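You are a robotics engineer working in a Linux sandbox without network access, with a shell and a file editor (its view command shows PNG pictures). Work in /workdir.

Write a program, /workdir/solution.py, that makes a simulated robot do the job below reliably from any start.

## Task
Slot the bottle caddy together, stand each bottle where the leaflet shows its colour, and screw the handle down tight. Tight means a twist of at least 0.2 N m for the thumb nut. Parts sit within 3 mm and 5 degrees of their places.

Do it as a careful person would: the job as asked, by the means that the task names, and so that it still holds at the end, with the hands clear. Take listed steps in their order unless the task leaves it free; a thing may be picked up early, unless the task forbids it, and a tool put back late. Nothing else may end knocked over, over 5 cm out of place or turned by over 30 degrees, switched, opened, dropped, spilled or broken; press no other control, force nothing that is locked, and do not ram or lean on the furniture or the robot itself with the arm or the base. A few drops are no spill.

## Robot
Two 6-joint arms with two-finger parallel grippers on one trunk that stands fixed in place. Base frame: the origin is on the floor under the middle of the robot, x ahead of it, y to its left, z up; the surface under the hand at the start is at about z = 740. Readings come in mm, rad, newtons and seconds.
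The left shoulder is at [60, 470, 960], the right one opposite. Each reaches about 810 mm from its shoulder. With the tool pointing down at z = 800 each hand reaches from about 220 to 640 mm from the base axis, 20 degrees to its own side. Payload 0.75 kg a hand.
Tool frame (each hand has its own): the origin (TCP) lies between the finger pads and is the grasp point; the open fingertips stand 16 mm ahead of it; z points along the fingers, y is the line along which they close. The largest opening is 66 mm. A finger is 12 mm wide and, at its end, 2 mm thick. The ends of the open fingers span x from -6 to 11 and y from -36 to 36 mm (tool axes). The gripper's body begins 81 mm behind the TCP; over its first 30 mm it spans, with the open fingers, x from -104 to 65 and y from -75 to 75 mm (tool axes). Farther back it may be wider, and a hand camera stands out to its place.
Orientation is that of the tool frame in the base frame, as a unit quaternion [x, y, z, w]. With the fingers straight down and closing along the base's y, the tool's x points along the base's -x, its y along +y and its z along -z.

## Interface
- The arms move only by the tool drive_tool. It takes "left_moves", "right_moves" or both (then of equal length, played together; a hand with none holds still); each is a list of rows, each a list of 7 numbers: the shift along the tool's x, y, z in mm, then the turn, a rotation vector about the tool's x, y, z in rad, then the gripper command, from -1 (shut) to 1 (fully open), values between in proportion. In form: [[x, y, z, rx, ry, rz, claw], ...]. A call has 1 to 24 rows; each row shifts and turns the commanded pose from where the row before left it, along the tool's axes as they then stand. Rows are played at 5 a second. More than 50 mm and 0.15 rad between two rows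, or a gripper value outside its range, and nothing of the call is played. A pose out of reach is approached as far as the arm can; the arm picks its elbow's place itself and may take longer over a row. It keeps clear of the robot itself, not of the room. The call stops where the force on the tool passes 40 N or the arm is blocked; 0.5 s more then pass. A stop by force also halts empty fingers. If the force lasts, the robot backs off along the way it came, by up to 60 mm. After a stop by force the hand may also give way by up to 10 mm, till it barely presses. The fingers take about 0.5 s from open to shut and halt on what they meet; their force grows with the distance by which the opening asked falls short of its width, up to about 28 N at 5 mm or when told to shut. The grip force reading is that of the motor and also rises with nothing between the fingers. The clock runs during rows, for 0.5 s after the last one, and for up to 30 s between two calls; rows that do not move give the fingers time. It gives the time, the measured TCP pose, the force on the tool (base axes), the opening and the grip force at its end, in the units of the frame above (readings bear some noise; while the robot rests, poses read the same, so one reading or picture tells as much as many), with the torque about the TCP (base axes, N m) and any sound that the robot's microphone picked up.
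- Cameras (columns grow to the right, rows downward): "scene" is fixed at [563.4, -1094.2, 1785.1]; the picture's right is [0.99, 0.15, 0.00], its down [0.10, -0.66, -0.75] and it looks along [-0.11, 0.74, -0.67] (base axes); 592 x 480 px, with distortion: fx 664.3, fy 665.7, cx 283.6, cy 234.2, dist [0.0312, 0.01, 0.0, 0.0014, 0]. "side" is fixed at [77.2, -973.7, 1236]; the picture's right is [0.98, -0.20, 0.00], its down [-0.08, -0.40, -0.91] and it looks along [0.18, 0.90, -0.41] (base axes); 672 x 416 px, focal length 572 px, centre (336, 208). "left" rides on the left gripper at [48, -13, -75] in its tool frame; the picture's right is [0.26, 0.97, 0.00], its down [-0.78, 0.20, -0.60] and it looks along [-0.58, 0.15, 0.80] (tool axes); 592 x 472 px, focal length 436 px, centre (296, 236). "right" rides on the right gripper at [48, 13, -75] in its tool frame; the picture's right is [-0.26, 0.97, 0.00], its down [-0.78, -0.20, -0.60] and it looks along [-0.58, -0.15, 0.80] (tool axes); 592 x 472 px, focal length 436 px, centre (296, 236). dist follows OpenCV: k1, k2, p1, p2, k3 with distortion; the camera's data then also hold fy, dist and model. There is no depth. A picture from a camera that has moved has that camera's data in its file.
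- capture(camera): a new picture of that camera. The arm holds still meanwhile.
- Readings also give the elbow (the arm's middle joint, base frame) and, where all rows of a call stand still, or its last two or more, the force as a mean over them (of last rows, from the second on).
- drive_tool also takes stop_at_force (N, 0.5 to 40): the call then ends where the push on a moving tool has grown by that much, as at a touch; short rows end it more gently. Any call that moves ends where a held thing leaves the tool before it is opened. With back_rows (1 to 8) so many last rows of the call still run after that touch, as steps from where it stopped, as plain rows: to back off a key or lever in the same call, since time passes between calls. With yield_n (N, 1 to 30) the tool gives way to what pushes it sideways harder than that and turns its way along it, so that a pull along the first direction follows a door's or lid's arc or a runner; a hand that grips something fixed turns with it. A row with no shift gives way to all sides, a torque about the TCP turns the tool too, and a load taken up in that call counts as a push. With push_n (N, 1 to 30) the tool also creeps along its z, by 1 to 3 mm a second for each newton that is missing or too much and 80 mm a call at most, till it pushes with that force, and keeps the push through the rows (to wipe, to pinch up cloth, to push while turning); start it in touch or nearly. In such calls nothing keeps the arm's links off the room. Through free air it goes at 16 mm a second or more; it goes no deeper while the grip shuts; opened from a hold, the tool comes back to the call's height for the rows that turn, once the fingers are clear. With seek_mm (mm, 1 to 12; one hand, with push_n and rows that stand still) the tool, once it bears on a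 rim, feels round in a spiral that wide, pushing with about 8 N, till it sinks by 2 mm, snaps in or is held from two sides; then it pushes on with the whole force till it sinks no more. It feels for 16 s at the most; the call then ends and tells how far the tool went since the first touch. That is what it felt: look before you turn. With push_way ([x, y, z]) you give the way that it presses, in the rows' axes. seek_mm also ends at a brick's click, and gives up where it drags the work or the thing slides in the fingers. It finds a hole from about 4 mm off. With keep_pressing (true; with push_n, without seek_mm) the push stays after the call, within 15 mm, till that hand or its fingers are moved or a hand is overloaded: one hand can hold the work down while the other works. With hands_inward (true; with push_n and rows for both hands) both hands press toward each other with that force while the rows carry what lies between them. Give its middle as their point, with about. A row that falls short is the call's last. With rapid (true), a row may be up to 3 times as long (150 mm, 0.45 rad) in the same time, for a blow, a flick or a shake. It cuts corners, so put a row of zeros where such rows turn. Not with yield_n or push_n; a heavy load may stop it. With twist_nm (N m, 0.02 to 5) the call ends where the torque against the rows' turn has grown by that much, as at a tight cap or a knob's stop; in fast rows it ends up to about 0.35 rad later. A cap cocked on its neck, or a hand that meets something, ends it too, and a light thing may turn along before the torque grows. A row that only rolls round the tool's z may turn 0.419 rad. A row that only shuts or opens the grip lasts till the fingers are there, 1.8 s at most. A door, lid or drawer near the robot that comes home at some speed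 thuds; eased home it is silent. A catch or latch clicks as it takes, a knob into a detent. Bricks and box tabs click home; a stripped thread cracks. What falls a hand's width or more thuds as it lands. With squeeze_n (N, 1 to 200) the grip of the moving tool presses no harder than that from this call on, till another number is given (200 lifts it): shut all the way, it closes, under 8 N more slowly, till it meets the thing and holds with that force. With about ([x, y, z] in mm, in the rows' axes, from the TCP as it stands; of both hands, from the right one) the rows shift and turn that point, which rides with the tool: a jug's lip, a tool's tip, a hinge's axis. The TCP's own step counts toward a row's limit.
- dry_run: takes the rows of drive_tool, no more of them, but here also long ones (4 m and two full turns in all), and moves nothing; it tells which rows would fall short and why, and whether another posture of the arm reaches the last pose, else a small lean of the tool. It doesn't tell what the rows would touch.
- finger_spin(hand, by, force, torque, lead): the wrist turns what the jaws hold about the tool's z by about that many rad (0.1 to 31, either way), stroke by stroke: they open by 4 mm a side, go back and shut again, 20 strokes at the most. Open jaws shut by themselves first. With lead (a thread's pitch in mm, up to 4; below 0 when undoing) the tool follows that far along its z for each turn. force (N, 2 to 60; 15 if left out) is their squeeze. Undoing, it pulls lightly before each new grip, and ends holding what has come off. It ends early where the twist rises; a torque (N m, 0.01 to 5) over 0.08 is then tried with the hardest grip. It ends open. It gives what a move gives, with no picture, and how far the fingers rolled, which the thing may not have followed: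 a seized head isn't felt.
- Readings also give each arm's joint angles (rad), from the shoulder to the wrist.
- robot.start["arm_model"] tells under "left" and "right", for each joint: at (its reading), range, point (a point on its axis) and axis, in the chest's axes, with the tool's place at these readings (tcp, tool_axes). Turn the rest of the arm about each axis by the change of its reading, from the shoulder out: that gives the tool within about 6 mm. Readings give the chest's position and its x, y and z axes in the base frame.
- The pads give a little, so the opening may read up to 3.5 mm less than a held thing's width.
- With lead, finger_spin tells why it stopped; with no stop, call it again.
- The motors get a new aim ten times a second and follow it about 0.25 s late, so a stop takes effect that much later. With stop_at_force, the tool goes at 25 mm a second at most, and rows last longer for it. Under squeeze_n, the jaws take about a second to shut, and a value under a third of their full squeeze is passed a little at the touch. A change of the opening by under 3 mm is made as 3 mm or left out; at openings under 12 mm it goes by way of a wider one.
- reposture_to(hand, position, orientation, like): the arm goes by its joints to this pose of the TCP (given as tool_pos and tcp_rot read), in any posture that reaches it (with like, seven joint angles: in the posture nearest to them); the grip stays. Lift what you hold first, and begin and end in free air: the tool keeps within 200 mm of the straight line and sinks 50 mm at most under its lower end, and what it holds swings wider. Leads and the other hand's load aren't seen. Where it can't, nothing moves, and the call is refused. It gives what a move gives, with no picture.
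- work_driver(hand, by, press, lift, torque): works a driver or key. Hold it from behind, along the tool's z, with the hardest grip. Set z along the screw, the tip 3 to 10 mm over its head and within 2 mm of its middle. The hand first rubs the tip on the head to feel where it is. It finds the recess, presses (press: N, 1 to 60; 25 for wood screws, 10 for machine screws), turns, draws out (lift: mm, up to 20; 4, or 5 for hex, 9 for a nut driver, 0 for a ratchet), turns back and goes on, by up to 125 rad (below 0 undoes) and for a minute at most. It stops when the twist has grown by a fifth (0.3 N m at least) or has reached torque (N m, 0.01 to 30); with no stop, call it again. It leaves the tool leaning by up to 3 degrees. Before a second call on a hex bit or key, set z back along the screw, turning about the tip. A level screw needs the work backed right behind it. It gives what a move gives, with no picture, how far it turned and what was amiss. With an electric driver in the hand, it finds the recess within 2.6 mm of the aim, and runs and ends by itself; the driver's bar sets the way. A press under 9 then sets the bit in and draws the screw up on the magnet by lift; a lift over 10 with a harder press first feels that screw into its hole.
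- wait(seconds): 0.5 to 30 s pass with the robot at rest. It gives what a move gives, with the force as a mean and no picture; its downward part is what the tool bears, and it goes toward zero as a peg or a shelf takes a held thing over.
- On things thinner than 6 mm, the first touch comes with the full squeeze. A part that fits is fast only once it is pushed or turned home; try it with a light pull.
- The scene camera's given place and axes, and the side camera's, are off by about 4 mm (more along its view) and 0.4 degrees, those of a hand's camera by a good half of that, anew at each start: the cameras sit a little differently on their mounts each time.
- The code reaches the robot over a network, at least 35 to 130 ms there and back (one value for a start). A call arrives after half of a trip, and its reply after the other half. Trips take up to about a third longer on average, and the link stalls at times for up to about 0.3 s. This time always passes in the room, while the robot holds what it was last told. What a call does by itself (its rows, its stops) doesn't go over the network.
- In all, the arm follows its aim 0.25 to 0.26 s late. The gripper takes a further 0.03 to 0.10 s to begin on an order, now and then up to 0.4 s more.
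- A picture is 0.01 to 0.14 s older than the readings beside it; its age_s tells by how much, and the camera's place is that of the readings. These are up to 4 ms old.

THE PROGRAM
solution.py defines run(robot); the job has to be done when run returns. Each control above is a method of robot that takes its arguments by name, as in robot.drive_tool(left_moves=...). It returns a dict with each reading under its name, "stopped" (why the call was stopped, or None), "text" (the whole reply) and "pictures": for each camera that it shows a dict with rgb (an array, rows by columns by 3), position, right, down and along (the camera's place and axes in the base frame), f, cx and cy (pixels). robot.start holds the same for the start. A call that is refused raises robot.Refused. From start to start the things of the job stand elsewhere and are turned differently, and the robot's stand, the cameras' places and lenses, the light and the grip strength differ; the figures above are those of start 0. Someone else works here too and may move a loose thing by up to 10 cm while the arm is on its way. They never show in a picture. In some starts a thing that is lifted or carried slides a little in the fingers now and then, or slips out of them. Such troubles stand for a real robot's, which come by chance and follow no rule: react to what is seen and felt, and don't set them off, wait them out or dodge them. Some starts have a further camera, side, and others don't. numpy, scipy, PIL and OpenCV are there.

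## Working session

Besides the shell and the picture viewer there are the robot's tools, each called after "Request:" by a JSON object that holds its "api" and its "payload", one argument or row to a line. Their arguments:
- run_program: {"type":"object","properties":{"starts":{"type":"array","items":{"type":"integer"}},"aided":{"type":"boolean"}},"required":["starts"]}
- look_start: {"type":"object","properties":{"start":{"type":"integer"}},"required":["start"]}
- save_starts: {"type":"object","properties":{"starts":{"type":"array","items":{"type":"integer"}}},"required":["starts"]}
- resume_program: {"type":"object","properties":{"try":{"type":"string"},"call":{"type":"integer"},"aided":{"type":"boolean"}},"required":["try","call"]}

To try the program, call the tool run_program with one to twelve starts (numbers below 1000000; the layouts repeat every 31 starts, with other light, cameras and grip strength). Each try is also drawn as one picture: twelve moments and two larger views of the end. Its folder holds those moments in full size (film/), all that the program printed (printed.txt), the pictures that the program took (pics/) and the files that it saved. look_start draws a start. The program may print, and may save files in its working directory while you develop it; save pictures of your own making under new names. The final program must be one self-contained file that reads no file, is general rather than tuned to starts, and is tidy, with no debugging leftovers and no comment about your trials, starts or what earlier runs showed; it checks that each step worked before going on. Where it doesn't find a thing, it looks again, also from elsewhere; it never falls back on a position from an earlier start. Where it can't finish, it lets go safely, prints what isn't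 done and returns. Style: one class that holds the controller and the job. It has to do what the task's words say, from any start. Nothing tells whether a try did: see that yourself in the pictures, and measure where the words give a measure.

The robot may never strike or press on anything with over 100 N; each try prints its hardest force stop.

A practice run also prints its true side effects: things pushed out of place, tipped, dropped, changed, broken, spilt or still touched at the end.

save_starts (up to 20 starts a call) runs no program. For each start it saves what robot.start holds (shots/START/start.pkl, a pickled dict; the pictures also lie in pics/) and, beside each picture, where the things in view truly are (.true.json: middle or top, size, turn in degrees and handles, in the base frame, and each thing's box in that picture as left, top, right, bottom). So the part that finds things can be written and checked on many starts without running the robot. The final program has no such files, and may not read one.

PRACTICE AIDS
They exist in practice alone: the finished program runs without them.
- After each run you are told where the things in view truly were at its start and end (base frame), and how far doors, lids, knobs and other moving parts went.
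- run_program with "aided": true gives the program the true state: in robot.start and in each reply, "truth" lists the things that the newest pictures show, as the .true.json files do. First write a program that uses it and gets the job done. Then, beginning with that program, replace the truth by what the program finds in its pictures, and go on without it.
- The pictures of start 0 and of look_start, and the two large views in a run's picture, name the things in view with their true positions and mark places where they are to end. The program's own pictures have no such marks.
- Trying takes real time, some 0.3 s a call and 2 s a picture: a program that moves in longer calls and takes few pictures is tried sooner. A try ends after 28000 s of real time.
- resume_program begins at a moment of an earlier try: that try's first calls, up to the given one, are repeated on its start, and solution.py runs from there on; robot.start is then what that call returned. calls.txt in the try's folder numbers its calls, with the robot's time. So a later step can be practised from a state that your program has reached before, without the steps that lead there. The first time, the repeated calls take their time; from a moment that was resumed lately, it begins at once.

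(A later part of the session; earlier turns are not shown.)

```bash
cd /workdir && wc -l src/* && cat src/a_geometry.py src/b_shapes.py
```

```text
  165 src/a_geometry.py
  243 src/b_shapes.py
  276 src/c_vision.py
  278 src/d_filter.py
  203 src/e_looking.py
  208 src/f_motion.py
  207 src/g_choosing.py
  304 src/h_job.py
 1884 total
"""Slots the bottle caddy together, fills it as the leaflet shows, and screws the handle down.

The hand cameras match shape models to their pictures. One Kalman filter holds the places of all
things together with the errors of both arms, so that each look improves both. Lengths are in mm.
"""
from functools import cache
from itertools import permutations, product
from types import SimpleNamespace

import cv2
import numpy as np
from numpy.linalg import inv, norm
from scipy.interpolate import PchipInterpolator
from scipy.sparse.csgraph import dijkstra
from scipy.spatial import ConvexHull
from scipy.spatial.transform import Rotation

TABLE = 740.0
HANDS = ("left", "right")
OTHER = {"left": "right", "right": "left"}
SIDE = {"left": 1, "right": -1}
JOINT_SIGNS = {"left": np.array([-1, 1, 1, -1, 1, -1]), "right": np.ones(6)}
UPPER_ARM, ELBOW_BEND, FOREARM, HAND = np.hypot(59.55, 300), np.arctan2(59.55, 300), 300.0, 199.7
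JOINT_LOW = np.array([-2.2, -1.3, 0.42, -2.6, 0.2, -2.96])
JOINT_HIGH = np.array([2.2, 1.17, 2.75, 2.6, 2.14, 2.96])
STIFFNESS = np.array([43.0, 290, 200, 12, 130, 10])
OPENING = 66.0
DEG = np.pi / 180
UP = np.array([0.0, 0, 1])


# ---------------------------------------------------------------- poses and kinematics

def pose(x=0.0, y=0.0, z=0.0, yaw=0.0, pitch=0.0, roll=0.0):
    """The pose at a place, turned about z, then about its own y, then about its own x."""
    (cz, cy, cx), (sz, sy, sx) = np.cos([yaw, pitch, roll]), np.sin([yaw, pitch, roll])
    return np.array([[cz * cy, cz * sy * sx - sz * cx, cz * sy * cx + sz * sx, x],
                     [sz * cy, sz * sy * sx + cz * cx, sz * sy * cx - cz * sx, y],
                     [-sy, cy * sx, cy * cx, z],
                     [0, 0, 0, 1]])


def assemble(turn, place):
    out = np.eye(4)
    out[:3, :3], out[:3, 3] = turn, place
    return out


def step_pose(step):
    """The pose after a shift step[:3] and a turn by the rotation vector step[3:]."""
    return assemble(Rotation.from_rotvec(step[3:]).as_matrix(), step[:3])


def step_between(first, second):
    change = inv(first) @ second
    return np.r_[change[:3, 3], Rotation.from_matrix(change[:3, :3]).as_rotvec()]


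def stride(first, second):
    step = step_between(first, second)
    return max(norm(step[:3]), 300 * norm(step[3:]))


def blend(first, second, part):
    return first @ step_pose(step_between(first, second) * part)


def raised(at, height):
    return pose(z=height) @ at


def carry(at, points):
    return np.asarray(points) @ at[:3, :3].T + at[:3, 3]


def heading(at):
    return np.arctan2(at[1, 0], at[0, 0])


def tilt(at):
    return np.arccos(np.clip(at[2, 2], -1, 1))


def wrap(angle, period=2 * np.pi):
    return (angle + period / 2) % period - period / 2


def unit(vectors):
    return vectors / (norm(vectors, axis=-1, keepdims=True) + 1e-12)


def adjoint(at):
    """Takes a small step in a pose's own axes to a twist about the origin."""
    turn = at[:3, :3]
    return np.block([[turn, np.cross(at[:3, 3], turn.T).T], [np.zeros((3, 3)), turn]])


def pointing(yaw, lean=0.0, roll=0.0):
    """A tool that points down with its camera facing yaw, its fingers leaning that way by lean."""
    return pose(yaw=yaw, pitch=-lean, roll=roll) @ pose(pitch=np.pi)


def shoulder(hand):
    return pose(60, 470 * SIDE[hand], 960)


def links(root, q):
    """The frame at each joint, from the shoulder at root out, and last the tool."""
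    base = root @ pose(yaw=q[0])
    upper = base @ pose(pitch=q[1] + ELBOW_BEND)
    fore = upper @ pose(z=UPPER_ARM, pitch=q[2] - ELBOW_BEND)
    rolled = fore @ pose(z=FOREARM, yaw=q[3])
    wrist = rolled @ pose(pitch=q[4])
    return base, upper, fore, rolled, wrist, wrist @ pose(z=HAND, yaw=q[5])


def forward(root, q):
    return links(root, q)[5]


def joint_twists(root, q):
    frames = links(root, q)
    axes = np.array([frame[:3, axis] for frame, axis in zip(frames, (2, 1, 1, 2, 1, 2))])
    return np.hstack([np.cross([frame[:3, 3] for frame in frames], axes), axes]).T


def inverse(root, tool):
    """Joint angles for a tool pose; beyond reach they stretch the arm toward it."""
    tool = inv(root) @ tool
    wrist = tool[:3, 3] - HAND * tool[:3, 2]
    bend = np.arccos(np.clip((wrist @ wrist - UPPER_ARM ** 2 - FOREARM ** 2) / (2 * UPPER_ARM * FOREARM), -1, 1))
    swing = np.arctan2(wrist[1], wrist[0])
    rise = (np.arctan2(np.hypot(wrist[0], wrist[1]), wrist[2])
            - np.arctan2(FOREARM * np.sin(bend), UPPER_ARM + FOREARM * np.cos(bend)))
    rest = pose(yaw=swing, pitch=rise + bend)[:3, :3].T @ tool[:3, :3]
    return np.array([swing, rise - ELBOW_BEND, bend + ELBOW_BEND, np.arctan2(rest[1, 2], rest[0, 2]),
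                     np.arccos(np.clip(rest[2, 2], -1, 1)), np.arctan2(rest[2, 1], -rest[2, 0])])


def slack(q):
    """How far the joint angles stay inside their working range."""
    return min((q - JOINT_LOW).min(), (JOINT_HIGH - q).min())


def lead(q, way, force=np.zeros(3), load=0.0):
    """How far the joints' commands have to lead for weight, a load's weight, friction and a force of the tool."""
    root = np.eye(4)
    place = forward(root, q)[:3, 3]
    reach, burden = norm(place[:2]), 1 + 0.095 * load
    weight = np.array([0, 0.039 * reach, 9, 0, 0, 0]) * burden
    friction = np.array([1.5, 0.028 * reach * burden, 8, 2, 4, 2.5])
    return (way * friction - weight + joint_twists(root, q).T @ np.r_[force, np.cross(place, force)] / STIFFNESS) / 1000


def outreach(root, at):
    return norm(at[..., :2, 3] - root[:2, 3], axis=-1)


def eased(length):
    """The parts of the way at each row of a move that starts and ends gently, by at most 1 / length a row."""
    count = int(length) + min(3, 1 + int(2 * length))
    speeds = np.minimum(np.minimum(np.arange(1, count + 1), np.arange(count, 0, -1)), 2.5)
    return np.cumsum(speeds) / speeds.sum()


# ---------------------------------------------------------------- shapes

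def prism(outline, axis, low, high):
    outline = np.array(outline, float)
    return np.vstack([np.insert(outline, axis, low, 1), np.insert(outline, axis, high, 1)])


def box(x0, x1, y0, y1, z0, z1):
    return prism([(x0, y0), (x1, y0), (x1, y1), (x0, y1)], 2, z0, z1)


def ring(x, y, radius, z, count):
    angle = np.arange(count) * 2 * np.pi / count
    return np.c_[x + radius * np.cos(angle), y + radius * np.sin(angle), np.full(count, z)]


def facets(corners):
    planes = ConvexHull(corners).equations
    return planes[np.unique(planes.round(4) + 0.0, axis=0, return_index=True)[1]]


def depths(planes, points):
    """Signed distance, never too large, from each point to the nearest of some convex pieces."""
    return (planes[:, :, :3] @ points.T + planes[:, :, 3:]).max(1).min(0)


def solid(pieces=(), turned=(), rims=(), step=3.0, grain=11.0):
    """A shape of convex pieces, turned parts (x, y, profile of radius and height) and sharp rims.

    It holds planes for hiding and clearance, samples of its edges and outlines, and skin points.
    """
    rng = np.random.default_rng(0)
    frusta, outline = [], []
    for x, y, profile in turned:
        for (r0, z0), (r1, z1) in zip(profile, profile[1:]):
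            if z1 > z0:
                frusta.append(np.vstack([ring(x, y, r0, z0, 12), ring(x, y, r1, z1, 12)]))
                count = round(np.hypot(r1 - r0, z1 - z0) / step)
                outline += [(x, y, r0 + (r1 - r0) * part, z0 + (z1 - z0) * part, (r0 - r1) / (z1 - z0))
                            for part in (np.arange(count) + 0.5) / max(count, 1)]
    hulls = [*pieces, *frusta]
    planes = [facets(corners) for corners in hulls]
    points, ways = [np.zeros((0, 3))], [np.zeros((0, 3))]
    for corners, faces in zip(pieces, planes):
        on = np.abs(corners @ faces[:, :3].T + faces[:, 3]) < 1e-4
        for i, j in zip(*np.nonzero(np.triu(on.astype(int) @ on.T >= 2, 1))):
            count = int(norm(corners[j] - corners[i]) / step)
            points.append(corners[i] + np.outer(np.arange(count) + 0.5, corners[j] - corners[i]) / max(count, 1))
            ways.append(np.tile(unit(corners[j] - corners[i]), (count, 1)))
    most = max(map(len, planes))
    planes = np.array([np.resize(faces, (most, 4)) for faces in planes])
    points, ways = np.vstack(points), np.vstack(ways)
    side = unit(np.cross(ways, [0.3, 0.5, 0.81]))
    buried = [depths(planes, points + 0.3 * (side * np.cos(a) + np.cross(ways, side) * np.sin(a))) < 1e-6
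              for a in np.arange(0, 360, 10) * DEG]
    sharp = np.mean(buried, 0) < 0.45
    points, ways = points[sharp], ways[sharp]
    for x, y, radius, z in rims:
        circle = ring(x, y, radius, z, max(12, int(2 * np.pi * radius / step)))
        points, ways = np.vstack([points, circle]), np.vstack([ways, unit(np.cross(UP, circle - [x, y, z]))])
    skin = []
    for corners in hulls:
        triangles = corners[ConvexHull(corners).simplices]
        areas = norm(np.cross(triangles[:, 1] - triangles[:, 0], triangles[:, 2] - triangles[:, 0]), axis=1) / 2
        chosen = np.searchsorted(np.cumsum(areas), np.arange(grain ** 2 / 2, areas.sum(), grain ** 2))
        skin.append(np.einsum("nk,nki->ni", rng.dirichlet([1, 1, 1], len(chosen)), triangles[chosen]))
    corners = np.vstack(hulls)
    middle = (corners.min(0) + corners.max(0)) / 2
    skin = rng.permutation(np.vstack(skin))
    return SimpleNamespace(planes=planes, points=points, ways=ways, outline=np.reshape(outline, (-1, 5)), skin=skin,
                           hulls=hulls, corners=corners, low=corners.min(0), high=corners.max(0), middle=middle,
                           radius=norm(corners - middle, axis=1).max(), paints=[], halo=[], round=not pieces,
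                           feelers=np.vstack([skin, corners, points[::max(1, int(grain / step))]]))


def painted(shape, *paints, halo=()):
    """Adds colour probes, each a paint with the heights between which it lies, and points that lack the first."""
    shape.halo = halo
    for name, low, high in paints:
        points = shape.middle + 0.9 * (shape.skin - shape.middle) if shape.radius < 40 else shape.skin
        shape.paints.append((name, points[(points[:, 2] >= low) & (points[:, 2] <= high)][:60]))
    return shape


FEET, FLOOR, CLEAT_TOP, WALL_TOP, THREAD_TOP, STUD_TOP, STUD_X = 3.3, 11.3, 75.8, 165.0, 185.6, 188.0, 111.0
CELL, BOARD_HEIGHT, HANDLE_HEIGHT, NUT_HEIGHT = 68.0, 62.0, 14.5, 14.0
STAND_PITCH, STAND_FLOOR = 38.0, 8.0
BOARDS = ("middle", "side", "cross")
BOTTLES = {"cider": "yellow", "bitter": "red", "ginger": "blue"}
ROUND = (*BOTTLES, "nut")
# The caps in the leaflet's view from above, row by row, in the frame of the sheet's lower edge.
DOTS = np.array([(0.5 * up, y, 1 + 0.866 * up) for up in (61, 32) for y in (-99, -128, -157)])


def frame_shape():
    pieces = [box(-117, 117, -82, 82, FEET, FLOOR)]
    gable = [(-82, FLOOR), (82, FLOOR), (82, CLEAT_TOP), (18, WALL_TOP), (-18, WALL_TOP), (-82, CLEAT_TOP)]
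    for end in (-1, 1):
        pieces.append(prism(gable, 0, end * 105, end * 117))
        for side, (a, b) in product((-1, 1), ((3.4, CELL - 3.4), (CELL + 3.4, 82))):
            cleat = np.vstack([box(99, 105, a, b, FLOOR, CLEAT_TOP - 4),
                               box(101.1, 105, a + 2.5, b - 2.5, CLEAT_TOP, CLEAT_TOP)[:4]])
            pieces.append(cleat * [end, side, 1])
    studs = [(end * STUD_X, 0, [(2.9, WALL_TOP), (2.9, STUD_TOP - 4), (2.2, STUD_TOP)]) for end in (-1, 1)]
    return painted(solid(pieces, studs, grain=14), ("wood", 0, WALL_TOP))


def board_shape(kind):
    """A board with its origin under its middle. Cross boards are slotted from below, others from above."""
    cross = kind == "cross"
    half, slots = (81.8, (-CELL, 0, CELL)) if cross else (104.4, (-CELL / 2, CELL / 2))
    cuts = [-half, *(slot + way * 3.65 for slot in slots for way in (-1, 1)), half]
    outlines = [[(a + 2.4, 62), (b - 2.4, 62), (b, 59.3), (b, 30.6), (a, 30.6), (a, 59.3)]
                for a, b in zip(cuts[::2], cuts[1::2])]
    outlines.append([(-half, 30.6), (half, 30.6), (half, 2.6), (half - 2.4, 0), (2.4 - half, 0), (-half, 2.6)])
    pieces = [prism([(x, BOARD_HEIGHT - z if cross else z) for x, z in outline], 1, -3, 3) for outline in outlines]
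    return painted(solid(pieces), ({"cross": "brown", "side": "green", "middle": "wood"}[kind], 40, 60))


def stand_shape():
    ribs = [box(-70, 70, k * STAND_PITCH + side * 3.75, k * STAND_PITCH + side * 9.75, STAND_FLOOR, 22)
            for k in range(-2, 3) for side in (-1, 1)]
    return painted(solid([box(-70, 70, -92, 92, 0, STAND_FLOOR), *ribs], grain=25), ("brown", 4, 23))


def bottle_shape(kind):
    core = [(25.5, 0), (27.8, 4), (28, 88), (24, 101), (14.5, 117), (12, 128), (12, 138.4), (14.9, 138.4),
            (13.4, 143.7), (12, 144.9)]
    rims = [(0, 0, 27.9, 3.4), (0, 0, 15, 138.4), (0, 0, 13.5, 143.8), (0, 0, 12.1, 145)]
    shape, heights = solid([], [(0, 0, core)], rims, 2.4, 9), np.r_[4:86:3, 86:126, 126:137:2]
    glass = PchipInterpolator([4, 84, 92, 98, 104, 110, 116, 122, 128, 137],
                              [27.9, 28.3, 27.2, 26.1, 23, 19.6, 16.2, 14, 13.2, 12.4])
    shape.outline = np.c_[np.zeros((len(heights), 2)), glass(heights), heights, -glass(heights, 1)]
    return painted(shape, (BOTTLES[kind], 139, 146), (kind, 80, 115), halo=ring(0, 0, 27, 141, 12))


@cache
def shape_of(kind):
    if kind in BOTTLES:
        return bottle_shape(kind)
    if kind in BOARDS:
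        return board_shape(kind)
    if kind == "handle":
        holes = [(end * STUD_X, 0, 3.7, z) for end in (-1, 1) for z in (0, HANDLE_HEIGHT)]
        halo = np.array(list(product(range(-110, 111, 44), (-30, 30), [7])))
        return painted(solid([box(-124, 124, -12, 12, 0, HANDLE_HEIGHT)], rims=holes), ("wood", 1, 16), halo=halo)
    if kind == "nut":
        rims = [(0, 0, 11.95, NUT_HEIGHT), (0, 0, 3.25, NUT_HEIGHT), (0, 0, 13, 12.8), (0, 0, 13, 5.2)]
        shape = solid([], [(0, 0, [(7, 0), (7, 5.2), (12.9, 5.2), (12.9, 12.8), (11.9, NUT_HEIGHT)])], rims, 1.5, 6)
        shape.outline = shape.outline[shape.outline[:, 4] == 0]
        return painted(shape, ("brass", 5, 15), halo=ring(0, 0, 26, 9, 12))
    if kind == "leaflet":
        return solid([prism([(0, 0), (150, 263), (153, 261), (3, 0)], 1, -210, 210)], step=6, grain=40)
    if kind == "room":
        housings = [box(-20, 148, side * 382, side * 558, 833, 995) for side in (-1, 1)]
        return solid([box(-200, 175, -800, 800, 500, 835), *housings], step=2000, grain=500)
    if kind == "table":
        return solid([box(0, 1000, -900, 900, 500, TABLE - 4)], step=2000, grain=500)
    if kind == "berth":
        return solid([box(-117, 117, -82, 82, 0, STUD_TOP)], step=200, grain=200)
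    return {"frame": frame_shape, "stand": stand_shape}[kind]()


def joined(parts):
    """One shape of several that have flat faces, each given with its pose."""
    whole = solid([carry(at, hull) for shape, at in parts for hull in shape.hulls], step=4, grain=40)
    whole.paints = [(name, carry(at, points[:20])) for shape, at in parts for name, points in shape.paints]
    return whole


@cache
def finger_shape(side):
    """A finger with its pad in the plane y = 0, and the edges of it that its own camera sees."""
    def section(z, x0, x1, y0, y1):
        return box(x0, x1, side * y0, side * y1, z, z)[:4]
    waist, heel = section(-12, -12, 14, 0, 14), section(-50, -25, 22, 6, 30)
    shape = solid([np.vstack([section(16, -2, 8.5, 0, 2.5), waist]), np.vstack([waist, heel]),
                   np.vstack([heel, section(-81, -18, 18, 8, 30)])], step=8, grain=12)
    lines = [((8.554, 2.94, 14), (15.853, 18.403, -22), 24), ((-2.246, 0.109, 14), (-17.305, 4.27, -28), 24),
             ((4, -0.087, 15.857), (-3, -0.029, 15.62), 6)]
    shape.marks = np.vstack([np.linspace(a, b, count) for a, b, count in lines]) * [1, side, 1]
    shape.mark_ways = unit(np.vstack([[np.subtract(b, a)] * count for a, b, count in lines]) * [1, side, 1])
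    return shape


@cache
def arm_shapes(hand):
    """Upper arm, forearm, wrist and gripper body, in the frames that links() gives."""
    y = -13 * SIDE[hand]
    gripper = [box(-20, 18, -75, 75, -102, -76), box(-26, 22, -26, 26, -150, -102),
               box(-106, -26, -25, 25, -142, -94), box(18, 65, y - 12, y + 12, -94, -71)]
    return [solid(pieces, step=grain, grain=grain) for pieces, grain in (
        ([box(-70, 30, -35, 35, 0, 330)], 60), ([box(-25, 25, -35, 35, -25, 300)], 30),
        ([box(-28, 28, -32, 32, -25, 50)], 20), (gripper, 14))]


def arm_parts(hand, root, q, width):
    """The shapes of an arm with their poses, the two fingers and the gripper's body last."""
    frames, shapes = links(root, q), arm_shapes(hand)
    fingers = [(finger_shape(side), frames[5] @ pose(y=side * width / 2)) for side in (-1, 1)]
    return [*zip(shapes, (frames[1], frames[2], frames[4])), *fingers, (shapes[3], frames[5])]


def hides(shape, points, eye, margin=-0.08):
    """Which points the shape hides from the eye, all given in the shape's own frame."""
    ray = eye - points
    along = np.clip(((shape.middle - points) * ray).sum(1) / (ray * ray).sum(1), 0, 1)
    hidden = norm(points + along[:, None] * ray - shape.middle, axis=1) < shape.radius + 2
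    if hidden.any():
        near = shape.planes[:, :, :3] @ points[hidden].T + shape.planes[:, :, 3:] - margin
        far = (shape.planes[:, :, :3] @ eye + shape.planes[:, :, 3] - margin)[:, :, None]
        crossing = near / (near - far + 1e-12)
        enter = np.where(near > 0, np.where(far > 0, 2, crossing), 0).max(1)
        leave = np.where((far > 0) & (near <= 0), crossing, 1).min(1)
        hidden[hidden] = (enter < leave).any(0)
    return hidden


def distance(shape, at, points, enough):
    """The least distance from points to a shape at a pose, up to enough."""
    local = (points - at[:3, 3]) @ at[:3, :3]
    bounds = np.maximum(shape.low - local, local - shape.high).max(1)
    close = bounds < max(enough, 0)
    return min(enough, np.maximum(depths(shape.planes, local[close]), bounds[close]).min()) if close.any() else enough


def clearance(parts, obstacles, enough=50.0):
    """The least distance, up to enough, from parts (shape, pose) to obstacles (shape, pose, allowance)."""
    middles = np.array([carry(at, shape.middle) for shape, at in parts])
    radii = np.array([shape.radius for shape, _ in parts])
    feelers = [carry(at, shape.feelers) for shape, at in parts]
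    least = enough
    for shape, at, allowance in obstacles:
        local = (middles - at[:3, 3]) @ at[:3, :3]
        gaps = norm(np.maximum(np.maximum(shape.low - local, local - shape.high), 0), axis=1) - radii
        for index in np.nonzero(gaps - allowance < least)[0]:
            gap = distance(shape, at, feelers[index], least + allowance)
            if gap < 20:
                gap = distance(*parts[index], carry(at, shape.corners), gap)
            least = gap - allowance
    return least
```

```bash
cd /workdir && cat src/c_vision.py
```

```text
# ---------------------------------------------------------------- matching shapes to pictures

# Each paint's hue, the spread of that, and its least and most saturation, with the table taken as grey.
PAINTS = {"wood": (-0.98, 0.07, 0.27, 0.62), "brown": (-0.91, 0.12, 0.35, 1.0), "green": (-2.5, 0.35, 0.22, 0.55),
          "brass": (-1.23, 0.08, 0.5, 1.1), "red": (-0.08, 0.12, 0.5, 1.5), "yellow": (-1.43, 0.06, 0.55, 1.5),
          "blue": (2.05, 0.18, 0.35, 1.1), "cider": (-2.18, 0.16, 0.5, 1.5), "bitter": (-0.58, 0.2, 0.28, 1.1),
          "ginger": (-1.25, 0.07, 0.6, 1.1)}
HUES, SATURATIONS, BINS = np.linspace(-np.pi, np.pi, 600), np.linspace(-2.4, 1.2, 100), 8


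def project(view, points):
    return points[..., :2] / np.maximum(points[..., 2:], 1) * view.focal + view.centre


def lookup(image, pixels, layer=0):
    """Values at the nearest pixels; the border stands in for all that lies beyond it."""
    rows, columns = image.shape[-2:]
    column, row = (np.clip(pixels[..., k] + 0.5, 0, size - 1).astype(np.int32) for k, size in enumerate((columns, rows)))
    return image.take((row + layer * rows) * columns + column)


def finger_mask(view, mount, width):
    """The pixels that the hand's own fingers cover, and the picture's border."""
    rows, columns = view.size
    grid = np.stack(np.meshgrid(np.arange(2, columns, 4), np.arange(2, rows, 4)), -1)
    rays = np.c_[(grid.reshape(-1, 2) - view.centre) / view.focal, np.ones(grid.size // 2)] * 200
    covered = False
    for side in (-1, 1):
        eye = pose(y=-side * width / 2) @ mount
        covered = covered | hides(finger_shape(side), carry(eye, rays), eye[:3, 3], 0.9)
    mask = cv2.resize(covered.reshape(grid.shape[:2]).astype(np.uint8), (columns, rows), interpolation=cv2.INTER_NEAREST)
    mask[:4] = mask[-4:] = mask[:, :4] = mask[:, -4:] = 1
    return mask > 0


def develop(view, rgb):
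    """Adds to a view its tones, colours, and the quarter pixels to the nearest edge of each direction."""
    view.tone = cv2.GaussianBlur(np.sqrt(rgb.astype(np.float32) + 4) * 16, (0, 0), 0.7)
    smooth = cv2.GaussianBlur(view.tone, (0, 0), 0.8)
    dx, dy = cv2.Sobel(smooth, -1, 1, 0) / 8, cv2.Sobel(smooth, -1, 0, 1) / 8
    xx, yy, xy = (dx * dx).sum(2), (dy * dy).sum(2), (dx * dy).sum(2)
    angle, strength = np.arctan2(2 * xy, xx - yy) / 2, np.sqrt((xx + yy + np.hypot(xx - yy, 2 * xy)) / 2)
    view.faint = max(1.2, 2.5 * float(np.median(strength)))
    slopes = [(50 * strength * part(angle)).astype(np.int16) for part in (np.cos, np.sin)]
    edges = cv2.Canny(*slopes, 50 * view.faint, 100 * view.faint, L2gradient=True) > 0
    blanks = [~edges | (np.abs(wrap(angle - k * np.pi / BINS, np.pi)) > 0.33) for k in range(BINS)]
    view.distance = np.array([cv2.convertScaleAbs(cv2.distanceTransform(blank.astype(np.uint8), cv2.DIST_L2, 3), alpha=4)
                              for blank in blanks])
    logs = np.log(cv2.GaussianBlur(rgb.astype(np.float32), (0, 0), 1.0) + 4)
    view.chroma, view.lit = (logs[..., ::2] - logs[..., 1:2]).astype(np.float16), np.abs(logs[..., 1] - 4.7) < 0.7


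def table_cast(views):
    """The chroma that the grey table has in one camera's pictures."""
    chroma = np.vstack([view.chroma[~view.mask & view.lit][::20] for view in views])
    cast, chroma = np.zeros(2), chroma.astype(float)
    for radius in (0.3, 0.15, 0.08, 0.05, 0.04):
        cast = np.median(chroma[norm(chroma - cast, axis=1) < radius], 0)
    return cast


def tint(view, cast):
    """Gives each pixel its place in the tables of likeness."""
    red, blue = np.moveaxis(view.chroma - cast, 2, 0)
    hue, saturation = np.searchsorted(HUES[1:], np.arctan2(blue, red)), np.log(np.hypot(red, blue) + 1e-3)
    view.colour = (hue * len(SATURATIONS) + np.searchsorted(SATURATIONS[1:], saturation)).astype(np.uint16)


@cache
def likeness(paint):
    """How much each colour looks like a paint, from 0 to 1."""
    hue, spread, pale, deep = PAINTS[paint]
    off = (SATURATIONS - SATURATIONS.clip(np.log(pale), np.log(deep))) / 0.2
    return np.exp(-0.5 * (off ** 2 + ((wrap(HUES[:, None] - hue) / spread) ** 2 - 1.5).clip(0))).ravel()


def in_sight(view, points, at, blockers):
    """Which points of a thing at a pose (camera frame, as are the blockers') the view can show."""
    points = carry(at, points)
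    seen = (points[:, 2] > 20) & ~lookup(view.mask, project(view, points))
    for shape, other, margin in blockers:
        if seen.any():
            back = inv(other)
            seen[seen] = ~hides(shape, carry(back, points[seen]), back[:3, 3], margin)
    return seen


def edge_samples(view, shape, at, blockers):
    """The visible points of a shape's edges, each with the normal of its plane through the eye."""
    eye = inv(at)[:3, 3]
    points, normals = [shape.points], [unit(np.cross(shape.ways, shape.points - eye))]
    x, y, radius, z, slope = shape.outline.T
    cosine = (radius + slope * (z - eye[2])) / np.hypot(eye[0] - x, eye[1] - y)
    for side in (-1, 1):
        angle = np.arctan2(eye[1] - y, eye[0] - x) + side * np.arccos(np.clip(cosine, -1, 1))
        grazed = np.abs(cosine) < 0.97
        points.append(np.c_[x + radius * np.cos(angle), y + radius * np.sin(angle), z][grazed])
        normals.append(unit(np.c_[np.cos(angle), np.sin(angle), slope])[grazed])
    points, normals = np.vstack(points), np.vstack(normals)
    seen = in_sight(view, points, at, [*blockers, (shape, at, -0.08)])
    return points[seen], normals[seen]


def in_picture(view, points, normals, at):
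    """Pixels and picture normals of edge samples, and how a step of the thing moves them along those."""
    placed, across = carry(at, points), (normals @ at[:3, :3].T)[:, :2]
    gain = view.focal / (np.maximum(placed[:, 2], 1) * (norm(across, axis=1) + 1e-6))
    return project(view, placed), unit(across), np.c_[normals, np.cross(points, normals)] * gain[:, None]


def nearest_edges(view, pixels, across, span):
    """The offset along each normal to the best edge within span, and the trust it deserves."""
    offsets = np.arange(-span - 1, span + 1.1, 0.5)
    profile = 0
    for shift in (-2, 0, 2):
        at = pixels[:, None] + across[:, None] * offsets[:, None] + shift * (across[:, None, ::-1] * [1, -1])
        profile = profile + cv2.remap(view.tone, at.astype(np.float32), None, cv2.INTER_LINEAR,
                                      borderMode=cv2.BORDER_REPLICATE) / 3
    slope, offsets = norm(profile[:, 2:] - profile[:, :-2], axis=2), offsets[1:-1]
    peak = (slope[:, 1:-1] > slope[:, :-2]) & (slope[:, 1:-1] >= slope[:, 2:])
    merit = peak * np.minimum(slope[:, 1:-1], 8 * view.faint) * np.exp(-0.5 * (offsets[1:-1] / (0.6 * span)) ** 2)
    row, best = np.arange(len(pixels)), merit.argmax(1) + 1
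    before, top, after = (slope[row, best + k] for k in (-1, 0, 1))
    offset = offsets[best] + 0.5 * np.clip(0.5 * (before - after) / (before - 2 * top + after - 1e-6), -1, 1)
    return offset, np.clip((top / view.faint - 1) / 1.5, 0, 1) * (merit.max(1) > 0)


def moved_pixels(view, points, at, steps):
    """The pixels of some points after each of many steps from a pose."""
    moves = np.concatenate([at[:3, :3] @ Rotation.from_rotvec(steps[:, 3:]).as_matrix(), carry(at, steps[:, :3])[..., None]], 2)
    x, y, z = moves.swapaxes(0, 1).astype(np.float32) @ np.c_[points, np.ones(len(points))].T.astype(np.float32)
    scale = np.float32(view.focal) / np.maximum(z, 1)
    return np.moveaxis([x * scale + np.float32(view.centre[0]), y * scale + np.float32(view.centre[1])], 0, -1)


def paint_scores(view, paints, at, steps):
    """How well the colours fit after each step: the mean over the paints that are in sight."""
    scores = []
    for name, points in paints:
        pixels = moved_pixels(view, points, at, steps)
        free = ~lookup(view.mask, pixels)
        doubt = 1 + 0.1 * len(points)
        scores.append(((likeness(name)[lookup(view.colour, pixels)] * free).sum(1) + 0.3 * doubt) / (free.sum(1) + doubt))
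    return np.mean(scores, 0) if scores else np.full(len(steps), 0.6)


def rough_steps(view, points, normals, paints, at, spread, rng):
    """A few steps from the expected pose, as far as its spread allows, that bring it onto edges."""
    some = rng.permutation(len(points))[:140]
    _, across, gain = in_picture(view, points[some], normals[some], at)
    bins = np.round(np.arctan2(across[:, 1], across[:, 0]) * BINS / np.pi).astype(np.int32) % BINS
    root = np.linalg.cholesky(spread)
    power, axes = np.linalg.eigh((gain @ root).T @ (gain @ root) / len(some))
    power, root = np.maximum(power, 0), root @ axes
    if power.sum() < 0.5:
        return [np.zeros(6)]
    scale = np.clip(np.sqrt(power.max()) / 3, 1.5, 8)
    cloud = rng.normal(size=(int(min(12000, 60 * np.sqrt(1 + 4 * power / scale ** 2).prod())), 6)) * 1.3
    while True:
        steps = cloud @ root.T
        closeness = (1 / (1 + (np.arange(256) / 4 / scale) ** 2)).astype(np.float32)
        score = (closeness[lookup(view.distance, moved_pixels(view, points[some], at, steps), bins)].mean(1)
                 + 0.5 * paint_scores(view, paints, at, steps) - 0.004 * (cloud ** 2).sum(1))
        best = []
        for candidate in cloud[np.argsort(-score)[:300]]:
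            if len(best) < 12 and all(power @ (candidate - kept) ** 2 > scale ** 2 for kept in best):
                best.append(candidate)
        if scale < 1.1:
            return [root @ candidate for candidate in best[:3]]
        scatter = rng.normal(size=(90, len(best), 6)) * 0.5 / np.sqrt(1 + power / scale ** 2)
        cloud, scale = np.vstack([best, (best + scatter).reshape(-1, 6)]), scale * 0.7


def model_noise(points):
    """The covariance of a match's error that comes from the shape being a little off at these points."""
    gain, extent = adjoint(pose(*points.mean(0))), norm(points.std(0))
    return gain @ np.diag(np.repeat([0.15, max(0.0012, 0.2 / extent)], 3) ** 2) @ gain.T


def refine(view, sampler, at, spread, step):
    """Draws a pose onto the edges near it. Gives the step, what the picture says of it, and the fit."""
    prior = inv(spread)
    for span in (3, 2.5, 2, 2):
        if span != 2.5:
            points, normals = sampler(at @ step_pose(step))
        if len(points) < 12:
            return None
        pixels, across, _ = in_picture(view, points, normals, at @ step_pose(step))
        offset, trust = nearest_edges(view, pixels, across, span)
        found = pixels + across * offset[:, None]
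        blur = np.hypot(1, 0.25 * view.focal / carry(at @ step_pose(step), points)[:, 2])
        for _ in range(3):
            pixels, _, gain = in_picture(view, points, normals, at @ step_pose(step))
            miss, gain = ((found - pixels) * across).sum(1) / blur, gain / blur[:, None]
            weight = trust / (1 + (miss / (0.3 * span)) ** 2)
            information, pull = gain.T @ (gain * weight[:, None]), gain.T @ (weight * miss)
            evidence = pull + information @ step
            step = np.linalg.solve(information + prior, evidence)
    return SimpleNamespace(step=step, information=information, evidence=evidence, fit=weight.mean(), count=len(points),
                           surprise=step @ prior @ step, noise=model_noise(points), pixels=pixels, weight=weight)


def match(view, shape, at, spread, blockers, rng, sampler=None):
    """The best match of a shape near a pose in the camera's frame, or None if it is out of sight."""
    sampler = sampler or (lambda placed: edge_samples(view, shape, placed, blockers))
    spread = spread + np.diag([1e-4] * 3 + [1e-8] * 3)
    points, normals = sampler(at)
    if len(points) < 16:
        return None
    paints = [(name, probes[in_sight(view, probes, at, blockers)]) for name, probes in shape.paints]
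    paints = [(name, probes) for name, probes in paints if len(probes) > 2]
    results = [refine(view, sampler, at, spread, step)
               for step in rough_steps(view, points, normals, paints, at, spread, rng)]
    results = [result for result in results if result]
    for result in results:
        result.colour = paint_scores(view, paints, at, result.step[None])[0]
        result.merit = result.fit + 0.5 * result.colour - 0.004 * result.surprise
    return max(results, key=lambda result: result.merit, default=None)


def on_level(view, camera, pixels, heights):
    """Where the rays through some pixels meet given heights."""
    rays = np.c_[(pixels - view.centre) / view.focal, np.ones(len(pixels))] @ camera[:3, :3].T
    return camera[:3, 3] + rays * ((heights - camera[2, 3]) / np.minimum(rays[:, 2], -0.01))[:, None]


def unclaimed(view, camera, scenery):
    """A view with all that is already known masked out."""
    mask = np.zeros(view.size, np.uint8)
    for shape, at, _ in scenery:
        for hull in shape.hulls:
            corners = carry(inv(camera) @ at, hull)
            if corners[:, 2].min() > 10:
                cv2.fillConvexPoly(mask, cv2.convexHull(project(view, corners).astype(np.int32)), 1)
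    return SimpleNamespace(**{**vars(view), "mask": view.mask | (cv2.dilate(mask, np.ones((7, 7))) > 0)})


def guesses(view, camera, shape, rng, count=3000):
    """A few upright poses on the table at which a shape's colours fit the picture, each with a score."""
    paint, probes = shape.paints[0]
    pixels = np.argwhere((likeness(paint) > 0.5)[view.colour] & ~view.mask)[:, ::-1]
    if len(pixels) < 20:
        return []
    probes, steps = rng.choice(probes, count), np.zeros((count, 6))
    steps[:, 5] = 0 if shape.round else rng.uniform(-np.pi, np.pi, count)
    steps[:, :3] = (on_level(view, camera, rng.choice(pixels, count), TABLE + probes[:, 2])
                    - Rotation.from_rotvec(steps[:, 3:]).apply(probes))
    steps = steps[(np.abs(steps[:, :2] - [490, 0]) < [320, 680]).all(1)]
    scores = paint_scores(view, shape.paints, inv(camera), steps)
    if len(shape.halo):
        scores -= 0.6 * paint_scores(view, [(paint, shape.halo)], inv(camera), steps)
    found = []
    while len(found) < 4 and scores.max(initial=0) > 0.35:
        best = steps[scores.argmax()]
        found.append((scores.max(), step_pose(best)))
        scores[np.hypot(norm((steps - best)[:, :2], axis=1), 120 * wrap(steps[:, 5] - best[5], np.pi)) < 40] = 0
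    return found


def leaflet_dots(view, camera):
    """The leaflet's pose and the paints of the six caps in its view from above, if they show."""
    paints, centres = [], []
    for paint in BOTTLES.values():
        _, _, stats, middles = cv2.connectedComponentsWithStats((likeness(paint) > 0.4)[view.colour].astype(np.uint8))
        dots = (stats[:, 4] > 20) & (stats[:, 4] < 900) & (stats[:, 4] > 0.5 * stats[:, 2] * stats[:, 3])
        paints, centres = paints + [paint] * dots.sum(), centres + list(middles[dots])
    centres = np.reshape(centres, (-1, 2))
    for left, right in permutations(on_level(view, camera, centres, TABLE + DOTS[0, 2]), 2):
        if abs(norm(left - right) - norm(DOTS[0] - DOTS[2])) < 6 and left[1] > right[1]:
            at = pose(*(left + right) / 2, np.arctan2(right[0] - left[0], left[1] - right[1])) @ pose(*-DOTS[1])
            pixels = project(view, carry(inv(camera) @ at, DOTS))
            gaps = norm(pixels[:, None] - centres, axis=2)
            shown = [paints[index] for index in gaps.argmin(1)]
            if gaps.min(1).max() < 0.2 * norm(pixels[0] - pixels[1]) and all(shown.count(p) == 2 for p in shown):
                return at, shown
    return None
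```

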